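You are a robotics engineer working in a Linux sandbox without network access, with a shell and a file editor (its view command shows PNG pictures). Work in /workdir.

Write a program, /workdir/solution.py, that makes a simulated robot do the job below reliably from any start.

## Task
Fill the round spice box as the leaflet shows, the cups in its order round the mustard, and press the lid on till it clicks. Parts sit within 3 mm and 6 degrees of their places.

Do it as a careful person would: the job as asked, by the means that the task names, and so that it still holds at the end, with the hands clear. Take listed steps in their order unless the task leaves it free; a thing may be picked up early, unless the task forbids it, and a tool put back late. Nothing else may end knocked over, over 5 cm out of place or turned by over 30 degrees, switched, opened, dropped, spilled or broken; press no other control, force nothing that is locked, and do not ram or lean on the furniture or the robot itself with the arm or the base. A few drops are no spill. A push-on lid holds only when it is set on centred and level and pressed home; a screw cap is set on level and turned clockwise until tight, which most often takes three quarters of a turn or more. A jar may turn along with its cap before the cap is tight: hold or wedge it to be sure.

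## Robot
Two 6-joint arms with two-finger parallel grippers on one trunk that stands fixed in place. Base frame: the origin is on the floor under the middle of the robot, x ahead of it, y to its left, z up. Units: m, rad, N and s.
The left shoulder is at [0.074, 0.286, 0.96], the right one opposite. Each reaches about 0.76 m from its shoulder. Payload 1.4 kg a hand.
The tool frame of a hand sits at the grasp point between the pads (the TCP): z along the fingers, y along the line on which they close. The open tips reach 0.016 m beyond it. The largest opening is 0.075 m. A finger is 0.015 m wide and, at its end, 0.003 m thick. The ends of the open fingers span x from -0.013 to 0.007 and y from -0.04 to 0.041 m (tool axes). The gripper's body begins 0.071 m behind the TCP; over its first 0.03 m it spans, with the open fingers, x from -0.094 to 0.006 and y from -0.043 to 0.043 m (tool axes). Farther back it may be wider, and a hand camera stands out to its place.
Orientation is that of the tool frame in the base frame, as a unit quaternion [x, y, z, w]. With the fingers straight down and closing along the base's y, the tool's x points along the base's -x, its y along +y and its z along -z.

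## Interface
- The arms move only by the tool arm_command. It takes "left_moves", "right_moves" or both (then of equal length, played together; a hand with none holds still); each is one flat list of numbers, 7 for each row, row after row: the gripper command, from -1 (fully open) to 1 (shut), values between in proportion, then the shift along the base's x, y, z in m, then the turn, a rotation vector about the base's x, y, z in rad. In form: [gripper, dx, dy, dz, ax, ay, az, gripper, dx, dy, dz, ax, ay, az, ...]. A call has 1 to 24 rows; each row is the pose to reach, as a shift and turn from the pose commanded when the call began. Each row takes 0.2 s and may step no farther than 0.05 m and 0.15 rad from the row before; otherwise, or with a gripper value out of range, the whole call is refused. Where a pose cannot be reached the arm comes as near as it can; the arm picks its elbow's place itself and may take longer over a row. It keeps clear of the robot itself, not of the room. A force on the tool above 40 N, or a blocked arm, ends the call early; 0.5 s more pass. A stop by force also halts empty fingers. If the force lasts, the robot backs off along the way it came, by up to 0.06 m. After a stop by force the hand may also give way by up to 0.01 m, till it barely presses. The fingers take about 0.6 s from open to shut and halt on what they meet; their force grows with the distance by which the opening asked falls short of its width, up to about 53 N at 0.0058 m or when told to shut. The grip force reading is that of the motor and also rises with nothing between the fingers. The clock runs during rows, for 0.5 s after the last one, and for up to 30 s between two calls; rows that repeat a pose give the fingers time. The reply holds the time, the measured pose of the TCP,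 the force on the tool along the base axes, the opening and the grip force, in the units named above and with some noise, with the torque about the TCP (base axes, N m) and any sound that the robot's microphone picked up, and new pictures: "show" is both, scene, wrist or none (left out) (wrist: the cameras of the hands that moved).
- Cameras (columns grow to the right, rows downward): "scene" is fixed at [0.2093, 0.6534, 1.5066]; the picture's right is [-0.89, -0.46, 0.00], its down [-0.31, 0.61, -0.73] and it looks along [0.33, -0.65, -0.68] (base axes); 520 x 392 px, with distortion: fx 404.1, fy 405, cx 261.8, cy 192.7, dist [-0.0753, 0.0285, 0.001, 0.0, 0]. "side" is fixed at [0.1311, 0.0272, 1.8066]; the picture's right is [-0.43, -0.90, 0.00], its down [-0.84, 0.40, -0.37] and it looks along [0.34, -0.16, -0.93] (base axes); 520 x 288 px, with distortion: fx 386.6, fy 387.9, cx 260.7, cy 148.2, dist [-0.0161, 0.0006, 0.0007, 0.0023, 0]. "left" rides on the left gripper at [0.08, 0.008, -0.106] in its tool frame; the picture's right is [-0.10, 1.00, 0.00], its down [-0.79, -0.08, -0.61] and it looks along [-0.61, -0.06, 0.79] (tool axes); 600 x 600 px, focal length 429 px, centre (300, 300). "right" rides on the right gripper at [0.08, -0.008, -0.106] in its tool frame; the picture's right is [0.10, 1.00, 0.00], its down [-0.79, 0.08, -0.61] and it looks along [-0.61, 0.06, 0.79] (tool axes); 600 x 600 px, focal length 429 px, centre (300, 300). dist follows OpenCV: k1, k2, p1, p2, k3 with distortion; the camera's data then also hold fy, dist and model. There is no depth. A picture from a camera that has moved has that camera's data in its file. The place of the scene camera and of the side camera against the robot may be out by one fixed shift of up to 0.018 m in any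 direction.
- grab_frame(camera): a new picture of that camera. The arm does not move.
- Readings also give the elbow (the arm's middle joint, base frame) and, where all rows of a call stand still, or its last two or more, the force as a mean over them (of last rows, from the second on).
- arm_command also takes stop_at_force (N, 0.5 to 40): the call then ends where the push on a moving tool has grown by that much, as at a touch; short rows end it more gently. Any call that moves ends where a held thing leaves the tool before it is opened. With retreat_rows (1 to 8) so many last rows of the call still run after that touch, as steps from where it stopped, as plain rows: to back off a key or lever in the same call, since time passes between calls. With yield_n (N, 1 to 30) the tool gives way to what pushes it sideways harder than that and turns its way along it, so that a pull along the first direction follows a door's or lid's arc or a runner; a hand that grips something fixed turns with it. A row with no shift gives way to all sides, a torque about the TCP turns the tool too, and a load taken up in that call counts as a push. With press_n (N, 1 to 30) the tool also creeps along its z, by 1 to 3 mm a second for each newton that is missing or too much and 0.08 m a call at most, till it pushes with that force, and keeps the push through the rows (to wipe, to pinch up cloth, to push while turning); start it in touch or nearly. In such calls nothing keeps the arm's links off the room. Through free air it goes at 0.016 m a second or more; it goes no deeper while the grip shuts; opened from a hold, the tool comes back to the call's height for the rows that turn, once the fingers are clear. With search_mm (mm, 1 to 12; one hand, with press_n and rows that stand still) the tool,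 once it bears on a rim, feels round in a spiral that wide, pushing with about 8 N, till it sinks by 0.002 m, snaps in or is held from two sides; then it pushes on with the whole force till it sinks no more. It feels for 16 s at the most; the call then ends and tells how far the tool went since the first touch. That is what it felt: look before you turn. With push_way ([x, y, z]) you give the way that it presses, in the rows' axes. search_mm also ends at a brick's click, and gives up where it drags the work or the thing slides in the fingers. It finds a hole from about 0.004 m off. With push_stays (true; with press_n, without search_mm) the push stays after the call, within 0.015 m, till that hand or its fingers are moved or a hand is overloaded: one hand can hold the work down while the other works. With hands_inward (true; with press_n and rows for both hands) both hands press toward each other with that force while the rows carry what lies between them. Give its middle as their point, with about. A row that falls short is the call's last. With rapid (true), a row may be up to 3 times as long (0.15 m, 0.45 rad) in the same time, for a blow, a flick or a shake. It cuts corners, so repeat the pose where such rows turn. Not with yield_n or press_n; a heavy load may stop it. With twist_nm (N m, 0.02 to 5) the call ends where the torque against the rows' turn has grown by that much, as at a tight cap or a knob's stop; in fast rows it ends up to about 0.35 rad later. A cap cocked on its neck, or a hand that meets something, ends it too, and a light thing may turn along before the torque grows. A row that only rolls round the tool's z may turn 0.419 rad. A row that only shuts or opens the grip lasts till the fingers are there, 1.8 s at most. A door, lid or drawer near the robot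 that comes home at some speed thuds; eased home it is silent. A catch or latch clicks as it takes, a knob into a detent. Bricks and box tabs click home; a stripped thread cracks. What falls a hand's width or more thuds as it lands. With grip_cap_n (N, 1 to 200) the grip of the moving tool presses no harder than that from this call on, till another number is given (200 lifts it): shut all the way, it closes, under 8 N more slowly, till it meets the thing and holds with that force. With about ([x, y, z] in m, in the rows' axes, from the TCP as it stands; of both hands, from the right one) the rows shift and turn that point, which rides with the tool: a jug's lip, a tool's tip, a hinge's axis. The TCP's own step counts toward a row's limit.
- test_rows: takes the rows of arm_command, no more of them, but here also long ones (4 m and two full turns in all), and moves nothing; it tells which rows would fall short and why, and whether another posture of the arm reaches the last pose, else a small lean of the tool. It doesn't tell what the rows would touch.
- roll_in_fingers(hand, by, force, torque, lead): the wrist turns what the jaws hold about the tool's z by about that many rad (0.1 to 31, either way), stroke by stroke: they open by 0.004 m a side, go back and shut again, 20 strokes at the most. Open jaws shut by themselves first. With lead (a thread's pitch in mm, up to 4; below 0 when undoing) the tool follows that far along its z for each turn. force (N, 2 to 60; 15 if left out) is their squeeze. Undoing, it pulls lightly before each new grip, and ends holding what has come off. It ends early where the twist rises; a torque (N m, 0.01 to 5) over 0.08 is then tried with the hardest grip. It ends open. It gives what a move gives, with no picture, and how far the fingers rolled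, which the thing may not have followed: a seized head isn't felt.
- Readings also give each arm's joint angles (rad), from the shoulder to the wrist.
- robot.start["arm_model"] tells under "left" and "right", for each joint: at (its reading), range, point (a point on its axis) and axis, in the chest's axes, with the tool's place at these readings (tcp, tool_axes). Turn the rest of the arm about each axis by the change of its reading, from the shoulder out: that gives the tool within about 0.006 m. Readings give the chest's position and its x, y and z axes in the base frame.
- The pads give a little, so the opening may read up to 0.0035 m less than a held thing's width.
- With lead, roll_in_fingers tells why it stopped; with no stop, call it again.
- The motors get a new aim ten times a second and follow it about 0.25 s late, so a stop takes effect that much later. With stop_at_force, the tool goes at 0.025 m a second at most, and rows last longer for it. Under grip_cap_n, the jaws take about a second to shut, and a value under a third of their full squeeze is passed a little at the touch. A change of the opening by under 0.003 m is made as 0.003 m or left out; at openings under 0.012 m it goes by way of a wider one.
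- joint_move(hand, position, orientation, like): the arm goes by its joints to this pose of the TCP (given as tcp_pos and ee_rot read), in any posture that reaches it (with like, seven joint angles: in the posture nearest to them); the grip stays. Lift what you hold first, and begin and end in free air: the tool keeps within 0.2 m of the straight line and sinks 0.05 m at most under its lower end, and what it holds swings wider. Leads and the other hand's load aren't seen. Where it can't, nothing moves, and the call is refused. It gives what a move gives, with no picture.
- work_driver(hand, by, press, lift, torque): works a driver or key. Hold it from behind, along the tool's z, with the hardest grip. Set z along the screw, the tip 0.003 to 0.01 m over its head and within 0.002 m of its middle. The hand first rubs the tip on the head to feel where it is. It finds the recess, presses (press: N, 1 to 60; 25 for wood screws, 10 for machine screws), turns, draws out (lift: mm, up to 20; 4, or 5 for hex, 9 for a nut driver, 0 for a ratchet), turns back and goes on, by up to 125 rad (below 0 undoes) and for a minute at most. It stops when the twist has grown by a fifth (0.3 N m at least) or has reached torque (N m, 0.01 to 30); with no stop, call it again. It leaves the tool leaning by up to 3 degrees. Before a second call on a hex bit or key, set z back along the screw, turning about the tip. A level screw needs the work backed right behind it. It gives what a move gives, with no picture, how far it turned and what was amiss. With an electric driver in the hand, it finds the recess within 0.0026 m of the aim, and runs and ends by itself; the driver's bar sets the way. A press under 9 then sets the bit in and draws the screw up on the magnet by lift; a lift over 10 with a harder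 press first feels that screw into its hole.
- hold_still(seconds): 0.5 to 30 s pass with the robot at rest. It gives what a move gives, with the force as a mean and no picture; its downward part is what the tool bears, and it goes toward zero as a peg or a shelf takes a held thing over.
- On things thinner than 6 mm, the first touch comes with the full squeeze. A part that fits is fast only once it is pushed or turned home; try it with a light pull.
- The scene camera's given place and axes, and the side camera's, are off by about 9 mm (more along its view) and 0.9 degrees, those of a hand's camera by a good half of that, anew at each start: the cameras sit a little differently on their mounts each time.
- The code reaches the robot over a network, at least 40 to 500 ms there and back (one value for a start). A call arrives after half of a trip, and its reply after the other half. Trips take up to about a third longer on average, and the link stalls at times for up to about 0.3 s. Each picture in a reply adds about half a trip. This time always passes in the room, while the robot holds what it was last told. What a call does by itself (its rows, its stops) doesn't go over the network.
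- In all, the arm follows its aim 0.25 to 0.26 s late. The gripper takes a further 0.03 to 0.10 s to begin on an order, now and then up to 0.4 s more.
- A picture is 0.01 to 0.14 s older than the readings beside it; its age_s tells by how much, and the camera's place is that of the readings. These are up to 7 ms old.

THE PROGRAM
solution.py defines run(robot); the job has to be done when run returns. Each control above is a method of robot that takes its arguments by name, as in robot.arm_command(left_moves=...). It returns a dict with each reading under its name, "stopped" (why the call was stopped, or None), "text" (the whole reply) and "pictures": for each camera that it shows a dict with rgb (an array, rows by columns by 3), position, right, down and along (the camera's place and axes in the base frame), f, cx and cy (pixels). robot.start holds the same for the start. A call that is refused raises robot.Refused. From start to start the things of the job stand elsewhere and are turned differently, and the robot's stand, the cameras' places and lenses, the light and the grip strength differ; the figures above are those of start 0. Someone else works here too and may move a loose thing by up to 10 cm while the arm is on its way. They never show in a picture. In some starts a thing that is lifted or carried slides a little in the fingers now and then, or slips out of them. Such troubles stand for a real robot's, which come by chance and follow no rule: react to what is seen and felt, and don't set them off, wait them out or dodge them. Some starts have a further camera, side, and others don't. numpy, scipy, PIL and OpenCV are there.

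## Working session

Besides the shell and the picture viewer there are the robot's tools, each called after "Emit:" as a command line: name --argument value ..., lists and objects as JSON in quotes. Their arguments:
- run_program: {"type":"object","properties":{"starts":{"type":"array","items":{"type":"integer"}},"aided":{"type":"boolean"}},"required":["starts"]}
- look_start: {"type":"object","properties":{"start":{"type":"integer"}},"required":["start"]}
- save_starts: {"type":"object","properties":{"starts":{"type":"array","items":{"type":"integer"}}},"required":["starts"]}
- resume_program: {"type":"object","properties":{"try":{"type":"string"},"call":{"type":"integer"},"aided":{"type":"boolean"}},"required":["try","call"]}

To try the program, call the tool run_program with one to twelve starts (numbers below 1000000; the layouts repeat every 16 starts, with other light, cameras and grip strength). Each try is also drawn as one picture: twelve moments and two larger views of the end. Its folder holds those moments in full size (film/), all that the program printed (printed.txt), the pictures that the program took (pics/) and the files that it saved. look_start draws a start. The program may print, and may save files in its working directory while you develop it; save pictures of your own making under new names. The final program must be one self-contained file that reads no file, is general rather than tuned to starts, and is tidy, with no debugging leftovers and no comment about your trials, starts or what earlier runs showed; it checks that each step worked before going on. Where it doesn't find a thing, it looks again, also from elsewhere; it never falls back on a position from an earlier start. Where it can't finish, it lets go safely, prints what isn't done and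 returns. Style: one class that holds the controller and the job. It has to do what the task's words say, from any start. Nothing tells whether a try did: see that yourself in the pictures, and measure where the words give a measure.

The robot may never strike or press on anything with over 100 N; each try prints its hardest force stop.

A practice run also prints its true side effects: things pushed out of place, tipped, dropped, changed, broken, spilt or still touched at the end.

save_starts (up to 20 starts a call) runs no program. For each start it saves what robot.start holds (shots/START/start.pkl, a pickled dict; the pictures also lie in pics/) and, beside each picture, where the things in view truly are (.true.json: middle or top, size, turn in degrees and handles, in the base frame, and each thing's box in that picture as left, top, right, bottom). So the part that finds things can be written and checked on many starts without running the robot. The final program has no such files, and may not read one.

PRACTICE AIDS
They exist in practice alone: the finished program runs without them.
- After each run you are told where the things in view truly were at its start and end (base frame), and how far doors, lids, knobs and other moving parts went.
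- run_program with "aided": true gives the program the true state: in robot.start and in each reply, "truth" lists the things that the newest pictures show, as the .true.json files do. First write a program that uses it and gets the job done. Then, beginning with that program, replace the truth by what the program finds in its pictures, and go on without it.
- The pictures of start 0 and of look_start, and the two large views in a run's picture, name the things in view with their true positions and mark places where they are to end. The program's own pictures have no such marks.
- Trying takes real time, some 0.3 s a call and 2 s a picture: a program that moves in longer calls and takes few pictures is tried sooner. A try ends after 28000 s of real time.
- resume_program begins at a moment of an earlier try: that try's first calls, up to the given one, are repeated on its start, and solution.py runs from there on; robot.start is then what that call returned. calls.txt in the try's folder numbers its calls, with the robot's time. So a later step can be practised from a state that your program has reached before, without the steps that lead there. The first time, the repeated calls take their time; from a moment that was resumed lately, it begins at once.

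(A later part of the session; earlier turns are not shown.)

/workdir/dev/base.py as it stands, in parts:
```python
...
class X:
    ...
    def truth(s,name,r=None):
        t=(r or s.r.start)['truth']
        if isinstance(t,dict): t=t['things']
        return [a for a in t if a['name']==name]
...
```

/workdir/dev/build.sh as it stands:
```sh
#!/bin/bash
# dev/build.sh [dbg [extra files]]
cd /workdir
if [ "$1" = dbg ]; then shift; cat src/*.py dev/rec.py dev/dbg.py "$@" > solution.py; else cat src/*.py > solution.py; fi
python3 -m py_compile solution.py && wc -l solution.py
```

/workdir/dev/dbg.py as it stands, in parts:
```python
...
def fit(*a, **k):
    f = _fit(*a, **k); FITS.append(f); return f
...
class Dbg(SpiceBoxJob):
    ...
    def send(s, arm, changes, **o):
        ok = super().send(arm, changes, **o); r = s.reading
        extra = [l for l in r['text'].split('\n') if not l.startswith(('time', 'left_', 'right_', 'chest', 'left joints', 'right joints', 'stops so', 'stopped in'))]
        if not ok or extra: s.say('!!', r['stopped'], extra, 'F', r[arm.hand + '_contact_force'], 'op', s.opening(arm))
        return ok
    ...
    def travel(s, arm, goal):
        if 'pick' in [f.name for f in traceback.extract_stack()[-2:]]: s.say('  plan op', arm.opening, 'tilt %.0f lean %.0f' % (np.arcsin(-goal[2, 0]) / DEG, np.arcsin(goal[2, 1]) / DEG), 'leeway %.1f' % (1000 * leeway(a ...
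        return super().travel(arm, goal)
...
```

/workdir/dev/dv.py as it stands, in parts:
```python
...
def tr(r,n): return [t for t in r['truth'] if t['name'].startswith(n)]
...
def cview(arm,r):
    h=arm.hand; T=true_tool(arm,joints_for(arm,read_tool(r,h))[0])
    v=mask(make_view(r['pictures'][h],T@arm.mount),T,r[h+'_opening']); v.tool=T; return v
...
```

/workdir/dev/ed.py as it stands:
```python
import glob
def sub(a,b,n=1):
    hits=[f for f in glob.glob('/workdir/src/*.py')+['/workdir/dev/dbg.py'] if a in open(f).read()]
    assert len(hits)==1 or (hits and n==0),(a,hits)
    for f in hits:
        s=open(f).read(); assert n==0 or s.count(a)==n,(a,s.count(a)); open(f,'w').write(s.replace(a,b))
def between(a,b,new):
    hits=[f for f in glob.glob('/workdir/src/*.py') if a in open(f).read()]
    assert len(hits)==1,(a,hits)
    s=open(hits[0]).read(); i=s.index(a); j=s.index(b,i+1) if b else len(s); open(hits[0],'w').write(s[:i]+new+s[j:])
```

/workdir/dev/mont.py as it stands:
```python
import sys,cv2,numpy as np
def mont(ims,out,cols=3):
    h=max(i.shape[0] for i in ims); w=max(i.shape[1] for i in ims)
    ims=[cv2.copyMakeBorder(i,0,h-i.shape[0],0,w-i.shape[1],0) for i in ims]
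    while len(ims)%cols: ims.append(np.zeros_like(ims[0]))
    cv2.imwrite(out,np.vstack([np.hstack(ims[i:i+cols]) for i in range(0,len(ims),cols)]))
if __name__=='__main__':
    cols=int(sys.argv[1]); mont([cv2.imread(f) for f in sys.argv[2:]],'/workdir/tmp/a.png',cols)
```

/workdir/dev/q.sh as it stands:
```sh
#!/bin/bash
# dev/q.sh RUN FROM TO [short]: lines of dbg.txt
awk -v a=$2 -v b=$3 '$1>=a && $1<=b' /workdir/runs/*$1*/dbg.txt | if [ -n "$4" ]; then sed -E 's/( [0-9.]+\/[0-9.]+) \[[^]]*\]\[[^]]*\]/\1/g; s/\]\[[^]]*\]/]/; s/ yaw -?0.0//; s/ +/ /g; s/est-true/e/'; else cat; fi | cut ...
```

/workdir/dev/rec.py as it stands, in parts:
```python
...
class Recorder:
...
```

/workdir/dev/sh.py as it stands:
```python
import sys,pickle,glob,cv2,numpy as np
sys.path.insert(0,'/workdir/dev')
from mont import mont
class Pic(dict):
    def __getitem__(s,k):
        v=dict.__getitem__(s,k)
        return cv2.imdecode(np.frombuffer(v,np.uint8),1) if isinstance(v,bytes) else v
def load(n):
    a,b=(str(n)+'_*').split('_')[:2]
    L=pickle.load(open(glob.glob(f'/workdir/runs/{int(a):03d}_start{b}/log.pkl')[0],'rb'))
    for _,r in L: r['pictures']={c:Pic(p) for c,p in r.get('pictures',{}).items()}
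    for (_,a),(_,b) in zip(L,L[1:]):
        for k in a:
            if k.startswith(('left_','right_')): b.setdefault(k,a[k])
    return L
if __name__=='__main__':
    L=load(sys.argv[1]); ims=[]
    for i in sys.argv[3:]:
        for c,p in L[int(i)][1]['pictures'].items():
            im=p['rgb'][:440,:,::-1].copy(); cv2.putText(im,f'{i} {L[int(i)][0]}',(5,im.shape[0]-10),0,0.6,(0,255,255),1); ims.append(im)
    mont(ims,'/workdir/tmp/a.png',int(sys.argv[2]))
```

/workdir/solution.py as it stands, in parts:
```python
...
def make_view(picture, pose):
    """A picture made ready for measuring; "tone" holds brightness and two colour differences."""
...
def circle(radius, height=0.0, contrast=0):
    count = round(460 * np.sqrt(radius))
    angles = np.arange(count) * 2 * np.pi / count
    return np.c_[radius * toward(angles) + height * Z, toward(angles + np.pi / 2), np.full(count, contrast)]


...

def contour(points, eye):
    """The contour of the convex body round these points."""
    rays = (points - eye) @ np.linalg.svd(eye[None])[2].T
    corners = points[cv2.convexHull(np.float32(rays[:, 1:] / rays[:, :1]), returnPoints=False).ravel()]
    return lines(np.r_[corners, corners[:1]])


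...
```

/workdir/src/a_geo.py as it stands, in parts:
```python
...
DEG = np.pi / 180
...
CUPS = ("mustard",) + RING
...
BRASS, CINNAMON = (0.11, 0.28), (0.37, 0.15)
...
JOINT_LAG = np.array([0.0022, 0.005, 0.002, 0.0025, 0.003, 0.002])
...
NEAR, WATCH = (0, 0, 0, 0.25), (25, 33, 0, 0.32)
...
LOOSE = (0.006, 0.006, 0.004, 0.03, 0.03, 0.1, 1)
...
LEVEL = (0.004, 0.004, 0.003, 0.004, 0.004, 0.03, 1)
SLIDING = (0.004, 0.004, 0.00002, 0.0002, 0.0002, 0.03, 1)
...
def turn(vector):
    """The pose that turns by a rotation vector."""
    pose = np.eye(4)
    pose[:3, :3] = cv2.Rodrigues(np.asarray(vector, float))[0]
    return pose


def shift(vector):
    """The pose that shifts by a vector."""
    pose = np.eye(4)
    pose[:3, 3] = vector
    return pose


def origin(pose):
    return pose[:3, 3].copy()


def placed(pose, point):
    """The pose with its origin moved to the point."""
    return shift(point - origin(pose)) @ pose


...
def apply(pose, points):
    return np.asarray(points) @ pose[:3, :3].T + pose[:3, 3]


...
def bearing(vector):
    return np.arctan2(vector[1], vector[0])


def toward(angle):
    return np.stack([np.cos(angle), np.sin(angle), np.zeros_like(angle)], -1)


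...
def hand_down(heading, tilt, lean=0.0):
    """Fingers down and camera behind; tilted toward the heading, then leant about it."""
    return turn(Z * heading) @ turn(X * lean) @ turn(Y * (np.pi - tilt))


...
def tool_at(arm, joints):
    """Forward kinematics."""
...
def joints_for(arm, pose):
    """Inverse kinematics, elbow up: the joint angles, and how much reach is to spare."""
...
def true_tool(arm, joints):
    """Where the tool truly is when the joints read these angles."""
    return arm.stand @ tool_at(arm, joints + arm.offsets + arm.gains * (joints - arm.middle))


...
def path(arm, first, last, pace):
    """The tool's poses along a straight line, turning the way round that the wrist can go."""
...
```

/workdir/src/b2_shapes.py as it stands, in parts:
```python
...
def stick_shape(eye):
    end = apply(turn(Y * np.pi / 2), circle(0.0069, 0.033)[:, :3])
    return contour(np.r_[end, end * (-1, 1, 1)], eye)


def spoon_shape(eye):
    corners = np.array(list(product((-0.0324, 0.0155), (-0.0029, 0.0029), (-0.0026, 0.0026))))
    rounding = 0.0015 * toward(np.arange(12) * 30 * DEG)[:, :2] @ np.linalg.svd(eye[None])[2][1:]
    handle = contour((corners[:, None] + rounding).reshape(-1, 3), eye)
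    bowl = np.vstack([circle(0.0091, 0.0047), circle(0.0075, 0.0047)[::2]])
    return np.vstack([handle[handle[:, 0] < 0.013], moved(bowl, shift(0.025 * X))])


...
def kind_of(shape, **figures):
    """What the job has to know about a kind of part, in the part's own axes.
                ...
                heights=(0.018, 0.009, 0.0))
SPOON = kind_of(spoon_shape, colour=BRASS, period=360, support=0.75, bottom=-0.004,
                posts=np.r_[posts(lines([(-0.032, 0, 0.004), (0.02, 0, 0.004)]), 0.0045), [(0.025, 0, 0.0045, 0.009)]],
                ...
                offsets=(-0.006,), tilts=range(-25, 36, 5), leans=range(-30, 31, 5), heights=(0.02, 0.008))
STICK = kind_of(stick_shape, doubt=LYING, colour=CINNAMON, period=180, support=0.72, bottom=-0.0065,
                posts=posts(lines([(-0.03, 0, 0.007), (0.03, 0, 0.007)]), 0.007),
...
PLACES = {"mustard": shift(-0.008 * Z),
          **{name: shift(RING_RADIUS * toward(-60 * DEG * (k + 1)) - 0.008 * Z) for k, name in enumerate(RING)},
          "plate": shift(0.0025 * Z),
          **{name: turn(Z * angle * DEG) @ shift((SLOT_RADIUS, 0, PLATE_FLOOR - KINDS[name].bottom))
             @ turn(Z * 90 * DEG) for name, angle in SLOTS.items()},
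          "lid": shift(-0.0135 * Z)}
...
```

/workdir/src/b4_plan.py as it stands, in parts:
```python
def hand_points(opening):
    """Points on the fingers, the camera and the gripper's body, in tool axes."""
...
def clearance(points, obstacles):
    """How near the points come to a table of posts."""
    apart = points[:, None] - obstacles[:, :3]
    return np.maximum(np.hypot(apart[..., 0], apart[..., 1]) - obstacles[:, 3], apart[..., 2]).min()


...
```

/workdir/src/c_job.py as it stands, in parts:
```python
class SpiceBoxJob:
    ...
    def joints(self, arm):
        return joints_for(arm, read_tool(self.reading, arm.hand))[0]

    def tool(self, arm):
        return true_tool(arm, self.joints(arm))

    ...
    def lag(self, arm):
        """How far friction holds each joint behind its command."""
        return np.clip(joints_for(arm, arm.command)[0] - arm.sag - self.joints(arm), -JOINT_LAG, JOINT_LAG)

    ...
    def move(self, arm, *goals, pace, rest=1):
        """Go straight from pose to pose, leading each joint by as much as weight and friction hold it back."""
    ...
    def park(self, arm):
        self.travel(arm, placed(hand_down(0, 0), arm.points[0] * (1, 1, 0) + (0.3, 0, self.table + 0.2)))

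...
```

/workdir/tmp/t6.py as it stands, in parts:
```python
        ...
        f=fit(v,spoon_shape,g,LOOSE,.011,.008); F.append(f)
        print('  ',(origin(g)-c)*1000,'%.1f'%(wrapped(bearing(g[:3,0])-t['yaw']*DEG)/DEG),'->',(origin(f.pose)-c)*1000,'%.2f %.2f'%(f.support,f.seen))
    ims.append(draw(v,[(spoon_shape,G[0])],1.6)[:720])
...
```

View /workdir/tmp/a.png

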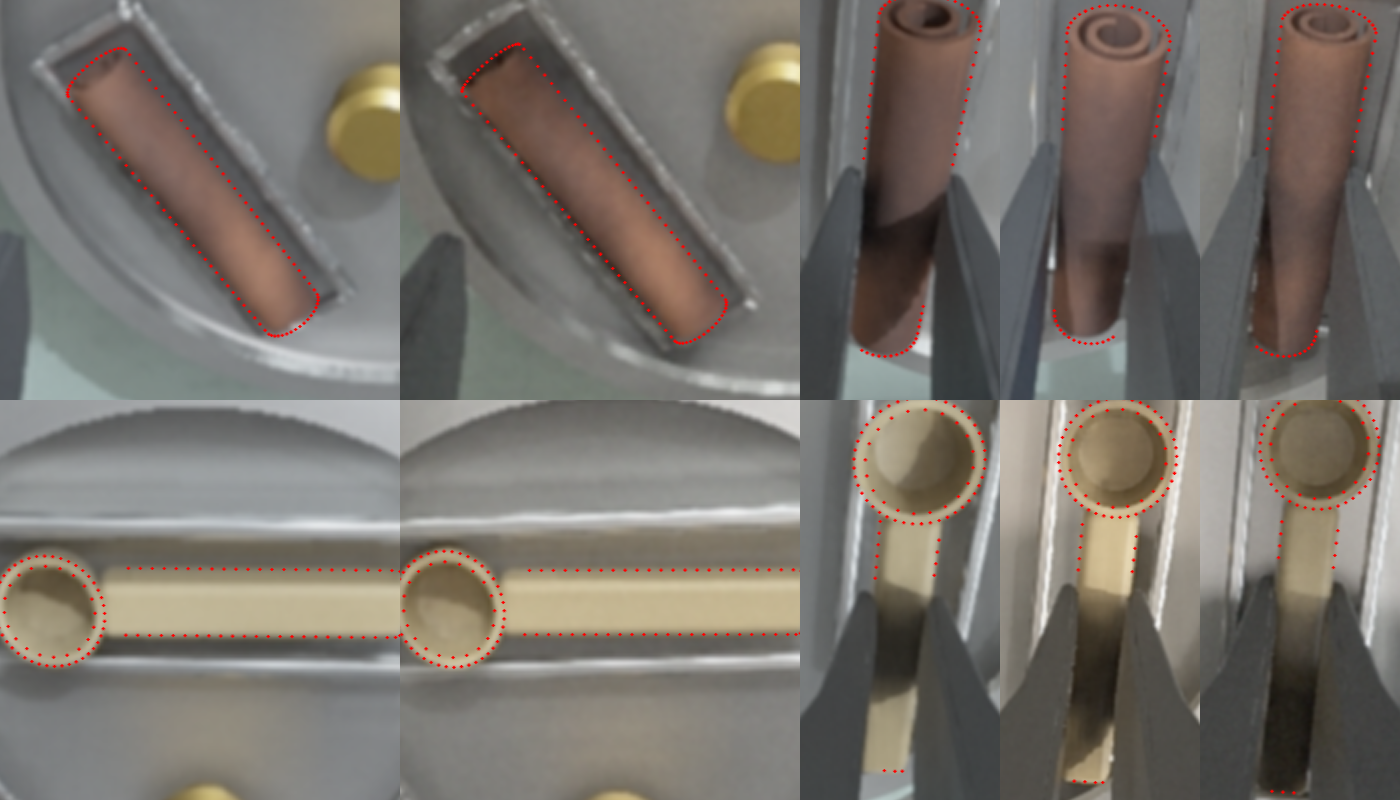

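```bash
cd /workdir && cat > tmp/t1.py <<'E'
exec(open('/workdir/dev/dv.py').read())
D=pickle.load(open('/workdir/tmp/bars.pkl','rb'))
def mv(d):
    v=make_view(Pic(d[4]),d[5]); v.clear=d[6]; return v
def st(r,l):
    def f(eye):
        end = apply(turn(Y * np.pi / 2), circle(r,l)[:, :3]); return contour(np.r_[end, end * (-1, 1, 1)], eye)
    return f
def sp(h,b,e):
    def f(eye):
        o=spoon_shape(eye); k=o[:,6]==2; o[k,6]=h; o[k&(o[:,0]<-.031),0]-=e; o[abs(norm(o[:,:2]-(.025,0),axis=1)-.0091)<1e-5,6]=b; return o
    return f
for k,shapes in (('c',{a:st(*a) for a in ((.0064,.033),(.0064,.0325),(.0066,.0325),(.0061,.0325))}),('l',{a:sp(*a) for a in ((0,0,0),(0,0,.0006),(2,2,.0006),(2,0,.0006))})):
  for held in (0,1):
    dd=[(d,mv(d)) for d in D if d[2]==k and d[3]==held and (not held or abs(origin(inv(d[5])@d[7])[0])<.012)][::1+(k=='c' and held)]
    for a,shape in shapes.items():
        E=[]
        for d,v in dd:
            f=fit(v,shape,d[7],LEVEL); g=fit(v,shape,d[7],SLIDING)
            if f.seen>.3: E.append(np.r_[origin(inv(d[7])@f.pose)*1000,origin(inv(d[7])@g.pose)[:2]*1000,f.support,g.support])
        E=np.array(E); print(k,held,a,E.mean(0),'sd',E.std(0)[:5].round(1),'min',E[:,5:].min(0))
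E
python3 tmp/t1.py
```

```text
c 0 (0.0064, 0.033) [-0.   -1.22 -0.42  0.02 -0.76  0.81  0.79] sd [1.4 0.8 1.2 0.8 0.3] min [0.42 0.4 ]
c 0 (0.0064, 0.0325) [-0.65 -0.97  0.41 -0.22 -0.76  0.83  0.79] sd [1.6 1.1 2.1 0.8 0.3] min [0.45 0.42]
c 0 (0.0066, 0.0325) [-0.69 -1.92 -0.56 -0.11 -0.83  0.87  0.8 ] sd [1.2 1.9 2.1 0.9 0.3] min [0.59 0.6 ]
c 0 (0.0061, 0.0325) [-0.41  0.38  1.81 -0.6  -0.53  0.74  0.64] sd [1.7 1.3 1.9 0.6 0.3] min [0.54 0.38]
c 1 (0.0064, 0.033) [-0.3  -0.46 -0.41 -0.08 -0.51  0.7   0.63] sd [1.2 0.4 1.1 0.5 0.4] min [0.51 0.42]
c 1 (0.0064, 0.0325) [-0.25 -0.51  0.77 -0.14 -0.49  0.73  0.63] sd [1.6 0.4 1.3 0.5 0.4] min [0.51 0.37]
c 1 (0.0066, 0.0325) [-0.41 -0.56  0.06 -0.13 -0.57  0.79  0.73] sd [1.3 0.4 1.1 0.5 0.5] min [0.53 0.37]
c 1 (0.0061, 0.0325) [-0.04 -0.28  1.27 -0.22 -0.23  0.67  0.57] sd [1.4 0.4 1.1 0.5 0.5] min [0.49 0.28]
l 0 (0, 0, 0) [-0.21 -0.08  0.3  -0.15  0.03  0.93  0.93] sd [0.5 0.4 0.4 0.5 0.5] min [0.75 0.76]
l 0 (0, 0, 0.0006) [ 0.2   0.32 -0.86 -0.02  0.03  0.93  0.9 ] sd [0.6 0.5 0.5 0.5 0.5] min [0.73 0.68]
l 0 (2, 2, 0.0006) [ 0.33 -0.32  2.13  0.46  0.49  0.55  0.47] sd [1.2 1.  2.4 0.5 0.4] min [0.46 0.37]
l 0 (2, 0, 0.0006) [ 0.2   0.13  0.25 -0.05  0.22  0.71  0.67] sd [0.7 0.6 1.1 0.5 0.5] min [0.49 0.41]
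l 1 (0, 0, 0) [ 0.67 -0.12 -0.65  0.25 -0.1   0.9   0.88] sd [1.3 0.6 1.2 0.7 0.6] min [0.72 0.66]
l 1 (0, 0, 0.0006) [ 1.07 -0.22 -1.46  0.35 -0.12  0.9   0.87] sd [1.9 0.6 1.5 0.7 0.6] min [0.73 0.64]
l 1 (2, 2, 0.0006) [ 0.49 -0.09  0.91  0.48 -0.08  0.67  0.64] sd [1.4 0.7 1.4 0.7 0.7] min [0.47 0.41]
l 1 (2, 0, 0.0006) [ 0.41 -0.16 -0.6   0.37 -0.2   0.84  0.8 ] sd [0.7 0.7 0.5 0.6 0.6] min [0.51 0.45]
```

```bash
cd /workdir && python3 - <<'E'
import sys; sys.path.insert(0,'dev')
from ed import *
sub('''def contour(points, eye):
    """The contour of a warm-coloured convex body round these points."""''','''def contour(points, eye, contrast):
    """The contour of the convex body round these points."""''')
sub("[::sense], contrast=WARMER)","[::sense], contrast=contrast)")
sub("circle(0.0069, 0.033)","circle(0.0066, 0.0326)")
sub("end * (-1, 1, 1)], eye)","end * (-1, 1, 1)], eye, WARMER)")
sub("def spoon_shape(eye):","def spoon_shape(eye, contrast=EITHER):")
sub(".reshape(-1, 3), eye)",".reshape(-1, 3), eye, contrast)")
sub("SPOON = kind_of(spoon_shape, colour=BRASS,","SPOON = kind_of(spoon_shape, whole=lambda eye: spoon_shape(eye, WARMER), colour=BRASS,")
sub("period=180, support=0.72","period=180, support=0.58")
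E
cat > dev/e9.py <<'E'
def run(robot):
    R=Recorder(robot); j=Dbg(R); arm=j.right; rng=np.random.default_rng(0); out=[]
    j.park(j.left)
    for P,tilt in (((.40,-.02,.83),20),((.46,-.02,.83),20),((.45,-.3,.83),10),((.58,-.3,.83),20)):
        P=np.array(P); T=placed(hand_down(bearing(P-arm.points[0]),tilt*DEG),P); j.travel(arm,shift(.03*Z)@T)
        for k in range(8):
            j.move(arm,shift(.02*Z)@T,T,pace=.006)
            use=[[0,3],[4,3]][k%2]; goal=origin(j.tool(arm))[:2]+.0018*toward(rng.uniform(0,6.3))[:2]
            for n in range(3):
                q=j.joints(arm); J=np.array([origin(true_tool(arm,q+1e-4*e)-j.tool(arm))[:2]/1e-4 for e in np.eye(6)[use]]).T
                d=np.zeros(6); d[use]=np.linalg.solve(J,goal-origin(j.tool(arm))[:2])
                c0=joints_for(arm,arm.command)[0]; lag=j.lag(arm); c=c0+d+np.clip(lag+3*d,-JOINT_LAG,JOINT_LAG)-lag
                j.send(arm,[tool_at(arm,c0+(c-c0)*s) for s in (.5,1,1)])
                out.append(dict(P=P,use=use,n=n,d=d,got=j.joints(arm)-q,before=c0-q,after=c-j.joints(arm),err=origin(j.tool(arm))[:2]-goal,dz=(j.tool(arm)-true_tool(arm,q))[2,3],sag=arm.sag))
    pickle.dump(out,open('trim.pkl','wb'))
E
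dev/build.sh dbg dev/e9.py
```

```text
1235 solution.py
```

Emit:
run_program --starts '[2,5]' --aided true

```text
start 2: the program ran to its end; ended at 236 s after 136 calls; force stops 0; side effects: none; picture: runs/026_start2/film.png
truly, at the start (base frame, m): round spice box middle [0.55, 0.004, 0.764], turned -74.0 degrees; mustard cup middle [0.495, -0.28, 0.762], turned -90.0 degrees; turmeric cup middle [0.41, -0.18, 0.762], turned -90.0 degrees; chilli powder cup middle [0.495, -0.18, 0.762], turned -90.0 degrees; urad dal cup middle [0.58, -0.18, 0.762], turned -90.0 degrees; cumin cup middle [0.41, -0.38, 0.762], turned -90.0 degrees; fennel cup middle [0.495, -0.38, 0.762], turned -90.0 degrees; chana dal cup middle [0.41, -0.28, 0.762], turned -90.0 degrees; inner plate middle [0.436, 0.258, 0.755], turned -93.0 degrees; cinnamon stick middle [0.565, -0.255, 0.751], turned -90.0 degrees; cinnamon stick middle [0.565, -0.345, 0.751], turned -90.0 degrees; little spice spoon middle [0.625, -0.355, 0.754], turned -90.0 degrees; spice box lid middle [0.595, 0.383, 0.773], turned -93.0 degrees; blue tray middle [0.519, 0.322, 0.747], turned -93.0 degrees; dishcloth middle [0.556, -0.597, 0.759], its own corners [[0.514, -0.574, 0.741], [0.511, -0.653, 0.747], [0.653, -0.644, 0.742], [0.7, -0.522, 0.741]], 27% lying open; navy tray middle [0.52, -0.28, 0.747], turned -90.0 degrees
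truly, at the end (base frame, m): round spice box middle [0.55, 0.004, 0.764], turned -74.0 degrees; mustard cup middle [0.495, -0.28, 0.762], turned -90.0 degrees; turmeric cup middle [0.41, -0.18, 0.762], turned -90.0 degrees; chilli powder cup middle [0.495, -0.18, 0.762], turned -90.0 degrees; urad dal cup middle [0.58, -0.18, 0.762], turned -90.0 degrees; cumin cup middle [0.41, -0.38, 0.762], turned -90.0 degrees; fennel cup middle [0.495, -0.38, 0.762], turned -90.0 degrees; chana dal cup middle [0.41, -0.28, 0.762], turned -90.0 degrees; inner plate middle [0.436, 0.258, 0.755], turned -93.0 degrees; cinnamon stick middle [0.565, -0.255, 0.751], turned -90.0 degrees; cinnamon stick middle [0.565, -0.345, 0.751], turned -90.0 degrees; little spice spoon middle [0.625, -0.355, 0.754], turned -90.0 degrees; spice box lid middle [0.595, 0.383, 0.773], turned -93.0 degrees; navy tray middle [0.52, -0.28, 0.747], turned -90.0 degrees; blue tray middle [0.519, 0.322, 0.747], turned -93.0 degrees; dishcloth middle [0.556, -0.597, 0.759], its own corners [[0.514, -0.574, 0.741], [0.511, -0.653, 0.747], [0.653, -0.644, 0.742], [0.7, -0.522, 0.741]], 27% lying open

start 5: the program ran to its end; ended at 237 s after 136 calls; force stops 0; side effects: none; picture: runs/026_start5/film.png
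truly, at the start (base frame, m): round spice box middle [0.562, -0.017, 0.764], turned -90.0 degrees; mustard cup middle [0.495, -0.28, 0.762], turned -90.0 degrees; turmeric cup middle [0.41, -0.18, 0.762], turned -90.0 degrees; chilli powder cup middle [0.495, -0.18, 0.762], turned -90.0 degrees; urad dal cup middle [0.58, -0.18, 0.762], turned -90.0 degrees; cumin cup middle [0.41, -0.38, 0.762], turned -90.0 degrees; fennel cup middle [0.495, -0.38, 0.762], turned -90.0 degrees; chana dal cup middle [0.41, -0.28, 0.762], turned -90.0 degrees; inner plate middle [0.425, 0.275, 0.755], turned -95.0 degrees; cinnamon stick middle [0.565, -0.255, 0.751], turned -90.0 degrees; cinnamon stick middle [0.565, -0.345, 0.751], turned -90.0 degrees; little spice spoon middle [0.625, -0.355, 0.754], turned -90.0 degrees; spice box lid middle [0.59, 0.392, 0.773], turned -95.0 degrees; blue tray middle [0.511, 0.335, 0.747], turned -95.0 degrees; dishcloth middle [0.556, -0.597, 0.759], its own corners [[0.514, -0.574, 0.741], [0.511, -0.653, 0.747], [0.653, -0.644, 0.742], [0.7, -0.522, 0.741]], 27% lying open; navy tray middle [0.52, -0.28, 0.747], turned -90.0 degrees
truly, at the end (base frame, m): round spice box middle [0.562, -0.017, 0.764], turned -90.0 degrees; mustard cup middle [0.495, -0.28, 0.762], turned -90.0 degrees; turmeric cup middle [0.41, -0.18, 0.762], turned -90.0 degrees; chilli powder cup middle [0.495, -0.18, 0.762], turned -90.0 degrees; urad dal cup middle [0.58, -0.18, 0.762], turned -90.0 degrees; cumin cup middle [0.41, -0.38, 0.762], turned -90.0 degrees; fennel cup middle [0.495, -0.38, 0.762], turned -90.0 degrees; chana dal cup middle [0.41, -0.28, 0.762], turned -90.0 degrees; inner plate middle [0.425, 0.275, 0.755], turned -95.0 degrees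; cinnamon stick middle [0.565, -0.255, 0.751], turned -90.0 degrees; cinnamon stick middle [0.565, -0.345, 0.751], turned -90.0 degrees; little spice spoon middle [0.625, -0.355, 0.754], turned -90.0 degrees; spice box lid middle [0.59, 0.392, 0.773], turned -95.0 degrees; navy tray middle [0.52, -0.28, 0.747], turned -90.0 degrees; blue tray middle [0.511, 0.335, 0.747], turned -95.0 degrees; dishcloth middle [0.556, -0.597, 0.759], its own corners [[0.514, -0.574, 0.741], [0.511, -0.653, 0.747], [0.653, -0.644, 0.742], [0.7, -0.522, 0.741]], 27% lying open
```

```bash
cd /workdir && cat > tmp/t2.py <<'E'
import pickle,numpy as np,sys
np.set_printoptions(precision=1,suppress=True,linewidth=150)
for s in (2,5):
    O=pickle.load(open(f'runs/{sys.argv[1]}_start{s}/trim.pkl','rb'))
    for use in ([0,3],[4,3]):
        print(s,use,[np.percentile([np.linalg.norm(o['err'])*1000 for o in O if o['use']==use and o['n']==n],[50,80,100]) for n in range(3)],'dz',np.std([o['dz'] for o in O])*1000)
for o in O[:12]: print(o['n'],o['d']*1000,o['got']*1000,o['before']*1000,o['after']*1000)
E
python3 tmp/t2.py 026
```

```text
2 [0, 3] [array([0.6, 1. , 1.7]), array([0.5, 0.7, 1.6]), array([0.4, 0.9, 2.3])] dz 1.2337081441661786
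2 [4, 3] [array([0.7, 1.5, 1.8]), array([0.7, 1.2, 2.3]), array([0.6, 1.2, 2.1])] dz 1.2337081441661786
5 [0, 3] [array([1.3, 2. , 2.9]), array([0.9, 1.6, 2.1]), array([0.8, 1. , 2.1])] dz 1.2777093568673308
5 [4, 3] [array([1.1, 1.4, 2.9]), array([0.9, 1.2, 2. ]), array([0.8, 1.2, 1.9])] dz 1.2777093568673308
0 [-0.7  0.   0.   7.3  0.   0. ] [-0.1  2.4  2.5  8.6  1.7  0.3] [-3.6  7.7  2.8 -5.5 -1.  -2.8] [-4.5  5.3  0.4 -1.7 -2.6 -3.1]
1 [-0.   0.   0.  -6.1  0.   0. ] [-0.7  2.5 -1.7 -5.2 -0.8 -0.6] [-4.5  5.3  0.3 -1.6 -2.6 -3. ] [-3.8  2.8  1.9 -3.9 -1.9 -2.5]
2 [0.4 0.  0.  0.2 0.  0. ] [ 0.8  0.9  1.9 -2.9  0.3  0.8] [-3.8  2.7  1.8 -3.8 -1.9 -2.5] [-2.8  1.8 -0.1 -0.1 -2.2 -3.2]
0 [ 0.   0.   0.  -4.  -9.2  0. ] [  0.7   0.7  11.4 -14.2  -5.    3.5] [-1.1  4.8  6.5 -9.2 -1.8  0.8] [-1.8  4.1 -4.9  1.1 -6.4 -2.7]
1 [ 0.   0.   0.  -6.6 -1.4  0. ] [ 1.  -0.4 -0.5 -9.4  1.7  0. ] [-1.8  4.  -5.   1.3 -6.5 -2.7] [-2.8  4.5 -4.5 -0.9 -9.6 -2.7]
2 [ 0.   0.   0.   3.7 -0.4  0. ] [ 0.8  0.3  1.3 -1.6  0.3  0.8] [-2.8  4.4 -4.6 -0.7 -9.6 -2.7] [ -3.6   4.1  -5.9   4.7 -10.3  -3.5]
0 [-1.7  0.   0.  -6.8  0.   0. ] [ -0.4   3.8   2.7 -13.1   1.    5.2] [-1.2  9.1 -0.9 -3.4  2.7  0.8] [-3.9  5.3 -3.6  1.5  1.7 -4.4]
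1 [-1.4  0.   0.   0.3  0.   0. ] [-3.5  0.4  4.7 -2.9 -1.8 -2.5] [-3.9  5.2 -3.7  1.7  1.7 -4.4] [-1.8  4.9 -8.4  4.9  3.5 -1.9]
2 [ 1.7  0.   0.  -3.8  0.   0. ] [ 2.9 -0.9  1.  -6.6  1.   2. ] [-1.8  4.8 -8.5  5.1  3.5 -1.8] [ 0.6  5.7 -9.5  2.9  2.5 -3.9]
0 [ 0.   0.   0.  -6.2  6.   0. ] [  1.1   1.1   3.7 -11.2   6.6  -0.8] [  1.1   5.7   5.5 -10.3  -2.1  -3.9] [ 0.1  4.6  1.8 -5.3  2.4 -3.1]
1 [ 0.  0.  0. -1.  2.  0.] [ 0.9 -0.   0.1 -0.3 -0.1 -1.6] [ 0.1  4.6  1.7 -5.1  2.3 -3.1] [-0.9  4.6  1.6 -7.7  5.1 -1.5]
2 [ 0.   0.   0.  -0.8  4.2  0. ] [  1.5  -1.4   4.2 -12.7   8.6   1.8] [-0.9  4.6  1.5 -7.5  5.1 -1.5] [-2.3  6.  -2.7  4.4  0.7 -3.2]
```

```bash
cd /workdir; cat > tmp/t1.py <<'E'
exec(open('/workdir/dev/dv.py').read())
for run in ('25_3','25_4','25_5','25_2'):
    L=load(run); S=None
    for i,(tag,r) in enumerate(L):
        if 'state' in r: S=pickle.loads(r['state'])
        if not S or 'plate' in S['poses'] or not r['pictures'] or 'let_go' not in L[i+1][0]: continue
        v=cview(S['right'],r); g=lambda r,n: np.array(tr(r,n)[0]['centre']) if tr(r,n) else np.ones(3)*9
        b=g(r,'round'); ins=[n for n in CUPS if norm(g(r,n)-b)<.07]
        est={n:origin(S['poses']['box'])+g(r,n)-b-.006*Z for n in ins}
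        me=min(ins,key=lambda n:norm((est[n]-origin(v.tool))[:2]))
        f=fit(v,cup_shape,shift(est[me]),LEVEL); d=origin(f.pose)-est[me]
        out=[]
        for n in ins:
            if n==me: continue
            c=clearance(apply(v.tool,hand_points(.052)),np.array([[*(est[n]+d),.0241]])); m=norm((g(L[i+3][1],n)-g(r,n))[:2])
            if c<.003 or 1>m>.0012: out.append('%s c%.1f m%.1f'%(n[:4],c*1000,m*1000))
        print(run,i,me[:4],'%.2f'%f.support,(origin(inv(v.tool)@f.pose)*1000).round(1),out)
E
python3 tmp/t1.py | head -32
```

```text
25_3 87 must 0.94 [-1.9 -0.2  2.3] []
25_3 121 urad 0.63 [-3.3  0.1  4.2] []
25_3 153 chil 0.89 [-4.   0.   6.3] []
25_3 187 turm 0.86 [-4.5  0.   7.4] ['chil c2.7 m0.0']
25_3 239 chan 0.92 [-5.9  0.   7.5] ['turm c1.4 m0.0']
25_3 273 fenn 0.83 [-1.4  0.1  1.5] ['chan c2.4 m0.0']
25_3 311 cumi 0.66 [-5.3  0.1  4. ] ['urad c-0.3 m2.0', 'fenn c-0.2 m3.0']
25_3 347 urad 0.68 [-5.2 -0.1  5.8] ['chil c1.7 m0.0', 'cumi c1.3 m0.0']
25_3 381 fenn 0.73 [-3.5 -0.1  6.9] ['chan c-0.5 m1.4', 'cumi c-0.7 m1.0']
25_3 465 cumi 0.29 [ -4.6  22.5 168.8] []
25_4 98 must 0.96 [-1.2  0.   2.7] []
25_4 128 urad 0.65 [-3.6  0.   2.4] []
25_4 168 chil 0.83 [-3.1  0.2  2.4] []
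25_4 200 turm 0.79 [-3.5  0.1  5.1] []
25_4 230 chan 0.92 [-5.6  0.1  5.9] []
25_4 266 fenn 0.86 [-0.1 -0.   0.4] []
25_4 298 cumi 0.63 [-7.4  0.4  6.9] ['urad c1.8 m2.0', 'fenn c1.9 m0.0']
25_4 383 cumi 0.35 [  6.9  19.3 167.6] []
25_5 96 must 0.93 [-0.1  0.2  2.4] []
25_5 130 urad 0.72 [-3.7  0.3  0.4] []
25_5 170 chil 0.88 [-4.2  0.3  4.4] []
25_5 210 turm 0.62 [ 2.5 -1.8 -5.2] []
25_5 251 chan 0.61 [-0.9  0.2  7.9] []
25_5 286 fenn 0.83 [0.  0.4 0.8] ['chan c1.5 m0.0']
25_5 403 cumi 0.69 [-6.3  0.3  5. ] ['urad c1.0 m0.0', 'fenn c0.4 m0.0']
25_5 481 cumi 0.31 [ -3.1  15.6 163. ] []
25_2 95 must 0.97 [-1.5 -0.5  1.9] []
25_2 127 must 0.93 [-2.2 -0.5  1.8] []
25_2 157 urad 0.72 [-2.1 -0.3  3.3] []
25_2 187 chil 0.82 [-3.4 -0.3  5.1] []
25_2 229 turm 0.90 [-2.  -0.3  4.1] ['chil c2.3 m0.0']
25_2 268 chan 0.62 [-1.2 -0.4  2.3] ['turm c2.5 m0.0']
```

```bash
cd /workdir
cat > dev/truth.py <<'E'
"""python3 dev/truth.py RUN FROM TO name... : true poses whenever they change"""
import sys; sys.path.insert(0,'/workdir/dev')
from sh import *
L=load(sys.argv[1]); old=None
for i in range(int(sys.argv[2]),min(int(sys.argv[3]),len(L))):
    tag,r=L[i]; s=' '.join('%s %s y%d t%d'%(n,(np.array(t['centre'])*1000).round().astype(int),t['yaw'],t['tilt']) for n in sys.argv[4:] for t in r.get('truth',[]) if t['name'].startswith(n))
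    if s and s!=old: print(i,'/'.join(x for x in tag.split('/') if x not in('send','<genexpr>'))[-22:],s); old=s
E
python3 dev/truth.py 25_3 458 475 inner round; dev/q.sh 025_start3 722 760 s | cut -c1-90 | awk 'NR<12'; python3 - <<'E'
import sys; sys.path.insert(0,'/workdir/dev')
from sh import *
L=load('25_4')
for i in range(518,526):
    r=L[i][1]; print(i,r.get('time'),r['left_contact_force'],r['left_tcp_pos'],r['left_ee_rot'],{k:v for k,v in r.items() if 'hear' in k or 'sound' in k})
E
```

```text
458 place/steer/steer/move inner [417  59 799] y-40 t2 round [418  59 764] y-91 t0
460 place/steer/steer/move inner [418  59 794] y-39 t2 round [418  59 764] y-91 t0
462 place/steer/steer/move inner [419  59 795] y-39 t2 round [418  59 764] y-91 t0
464 place/steer/steer/move inner [419  58 794] y-39 t2 round [418  59 764] y-91 t0
467 et_fingers/set_fingers inner [419  58 792] y-39 t0 round [418  59 764] y-91 t0
722 notice lid 1 True 0.87 0.86 0.86 0.25 0.21
722 PICK lid try 2 [418.9 60.0 781.7] t 1490.8
722 plan op 0.05 tilt 5 lean 0 leeway 53.4
725 at [-12.1 5.3 28.2] lid 0.82/0.93 Fz -0
727 at [-11.0 7.2 27.6] lid 0.84/0.93 Fz 1
729 at [-9.3 6.7 29.2] lid 0.83/0.90 Fz 0
731 at [-9.0 6.4 31.3] lid 0.82/0.90 Fz -0
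733 at [-6.8 4.6 34.3] lid 0.85/0.85 Fz 1
735 at [-7.7 4.4 32.0] lid 0.84/0.86 Fz 1
737 at [-7.2 4.9 32.0] lid 0.84/0.86 Fz 0
739 at [-6.8 4.8 32.1] lid 0.84/0.86 Fz 1
518 1046.3 [-0.7, 0.4, -2.1] [0.4184, 0.0034, 0.8448] [0.38, 0.916, -0.044, 0.122] {}
519 None [-0.7, 0.4, -2.1] [0.4184, 0.0034, 0.8448] [0.38, 0.916, -0.044, 0.122] {}
520 1051.4 [-0.1, 0.5, 0.0] [0.4157, 0.0029, 0.8325] [0.382, 0.915, -0.042, 0.122] {'heard': 'snap'}
521 1068.6 [-1.3, 0.8, 8.4] [0.4166, 0.0033, 0.83] [0.381, 0.912, -0.053, 0.146] {}
522 1085.5 [0.2, -0.2, 7.9] [0.417, 0.0034, 0.8289] [0.382, 0.908, -0.059, 0.16] {}
523 1086.3 [2.2, -2.2, 8.2] [0.4168, 0.0029, 0.8293] [0.383, 0.908, -0.06, 0.161] {}
524 1087.9 [-0.3, -0.8, 5.7] [0.4152, 0.0028, 0.8275] [0.383, 0.908, -0.063, 0.16] {}
525 1090.0 [1.1, -0.9, -0.4] [0.4051, 0.0144, 0.8681] [0.384, 0.913, -0.052, 0.129] {}
```

```bash
cd /workdir; cat > tmp/t1.py <<'E'
exec(open('/workdir/dev/dv.py').read())
for run in ('25_2','25_3','25_4','25_5'):
    L=load(run); E=[]
    for i,(tag,r) in enumerate(L):
        if 'state' not in r or not r['pictures']: continue
        S=pickle.loads(r['state'])
        if 'plate' not in S['packed'] or S['tries']['lid'] or 'right' not in r['pictures']: continue
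        v=cview(S['right'],r); p=fit(v,plate_shape,S['poses']['plate'],LOOSE).pose
        t=np.subtract(tr(r,'inner')[0]['centre'],tr(r,'round')[0]['centre']); t[2]=.0025
        a=fit(v,box_wall,S['poses']['box'],LEVEL); b=fit(v,box_wall,p@inv(PLACES['plate']),SLIDING); c=fit(v,box_wall,p@inv(PLACES['plate']),LEVEL)
        R=turn(Z*bearing(origin(p-v.pose)))[:3,:3]
        print(run,i,'W' if not S['tries']['spoon'] else 'N',*[((origin(p-f.pose)-t)@R*1000).round(1) for f in (a,b,c)],'%.2f %.2f'%(a.support,b.support),((p-S['poses']['box'])[:2,2]/DEG).round(1))
E
python3 tmp/t1.py
```

```text
25_2 701 W [-0.2  0.6  0.6] [ 0.2  0.6 -0. ] [ 0.3  0.6 -0.1] 0.87 0.86 [-0.3 -0.2]
25_2 748 N [-0.2  0.7  0.3] [-0.1  0.6 -0. ] [-0.   0.7 -1.3] 0.56 0.54 [-0.3  0. ]
25_2 789 N [-0.3  0.6  0.6] [-0.2  0.6 -0. ] [-0.1  0.6 -1. ] 0.55 0.56 [-0.4 -0.1]
25_2 828 N [-0.8  0.2  0.1] [-0.8  0.2 -0. ] [-0.6  0.2 -1.6] 0.52 0.54 [-0.4 -0.1]
25_3 470 W [-0.7  0.1  1.1] [ 0.1  0.2 -0. ] [0.  0.2 0.1] 0.91 0.91 [-0.1 -0.3]
25_3 496 W [-0.5  1.2  0.5] [-0.6  1.2 -0. ] [ 0.9  1.3 -1.6] 0.91 0.92 [-0.6 -0.7]
25_3 530 N [-0.3  0.1  2.1] [ 0.   0.2 -0. ] [-0.1  0.1  0.9] 0.62 0.61 [-0.1 -0.1]
25_3 573 N [-0.3  0.2  1.2] [-0.1  0.2 -0. ] [-0.2  0.2  0.5] 0.65 0.67 [-0.2 -0. ]
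25_3 614 N [-0.3  0.2  1.9] [ 0.   0.2 -0. ] [-0.2  0.1  0.9] 0.63 0.61 [-0.1 -0.2]
25_3 652 N [-0.6 -0.3  1.6] [-0.3 -0.2 -0. ] [-0.5 -0.3  0.9] 0.62 0.63 [-0.1 -0. ]
25_3 670 N [-0.1  0.5  1.4] [ 0.2  0.5 -0. ] [-0.   0.5  1. ] 0.59 0.58 [-0.1 -0.2]
25_4 388 W [0.6 0.4 0.6] [ 1.1  0.3 -0. ] [0.7 0.3 0.5] 0.89 0.90 [-0. -0.]
25_4 426 N [0.4 0.4 1. ] [ 0.4  0.5 -0. ] [ 0.6  0.5 -1.6] 0.63 0.58 [ 0.1 -0.1]
25_4 463 N [0.4 0.5 0.4] [ 0.4  0.5 -0. ] [ 0.5  0.5 -1.2] 0.68 0.67 [ 0.1 -0.1]
25_4 491 N [ 0.4  0.4 -0.3] [ 0.4  0.5 -0. ] [ 0.6  0.5 -2. ] 0.67 0.66 [ 0.1 -0.3]
25_5 486 W [-1.  -0.1  0.5] [-1.1 -0.2 -0. ] [ 0.4 -0.1 -1.7] 0.84 0.83 [-0.4 -0.9]
25_5 522 N [-0.3 -0.2  1. ] [-0.2 -0.2 -0. ] [-0.1 -0.3 -1.4] 0.71 0.72 [-0.4 -0.2]
25_5 558 N [-0.1 -0.1  0.5] [ 0.  -0.1 -0. ] [ 0.1 -0.1 -1.5] 0.70 0.71 [-0.5 -0. ]
25_5 597 N [-0.1 -0.2  1.1] [ 0.  -0.2 -0. ] [ 0.1 -0.2 -1.2] 0.72 0.72 [-0.4 -0. ]
25_5 634 N [-0.1 -0.2  1.3] [ 0.  -0.2 -0. ] [ 0.1 -0.2 -1.3] 0.72 0.76 [-0.5 -0.1]
```

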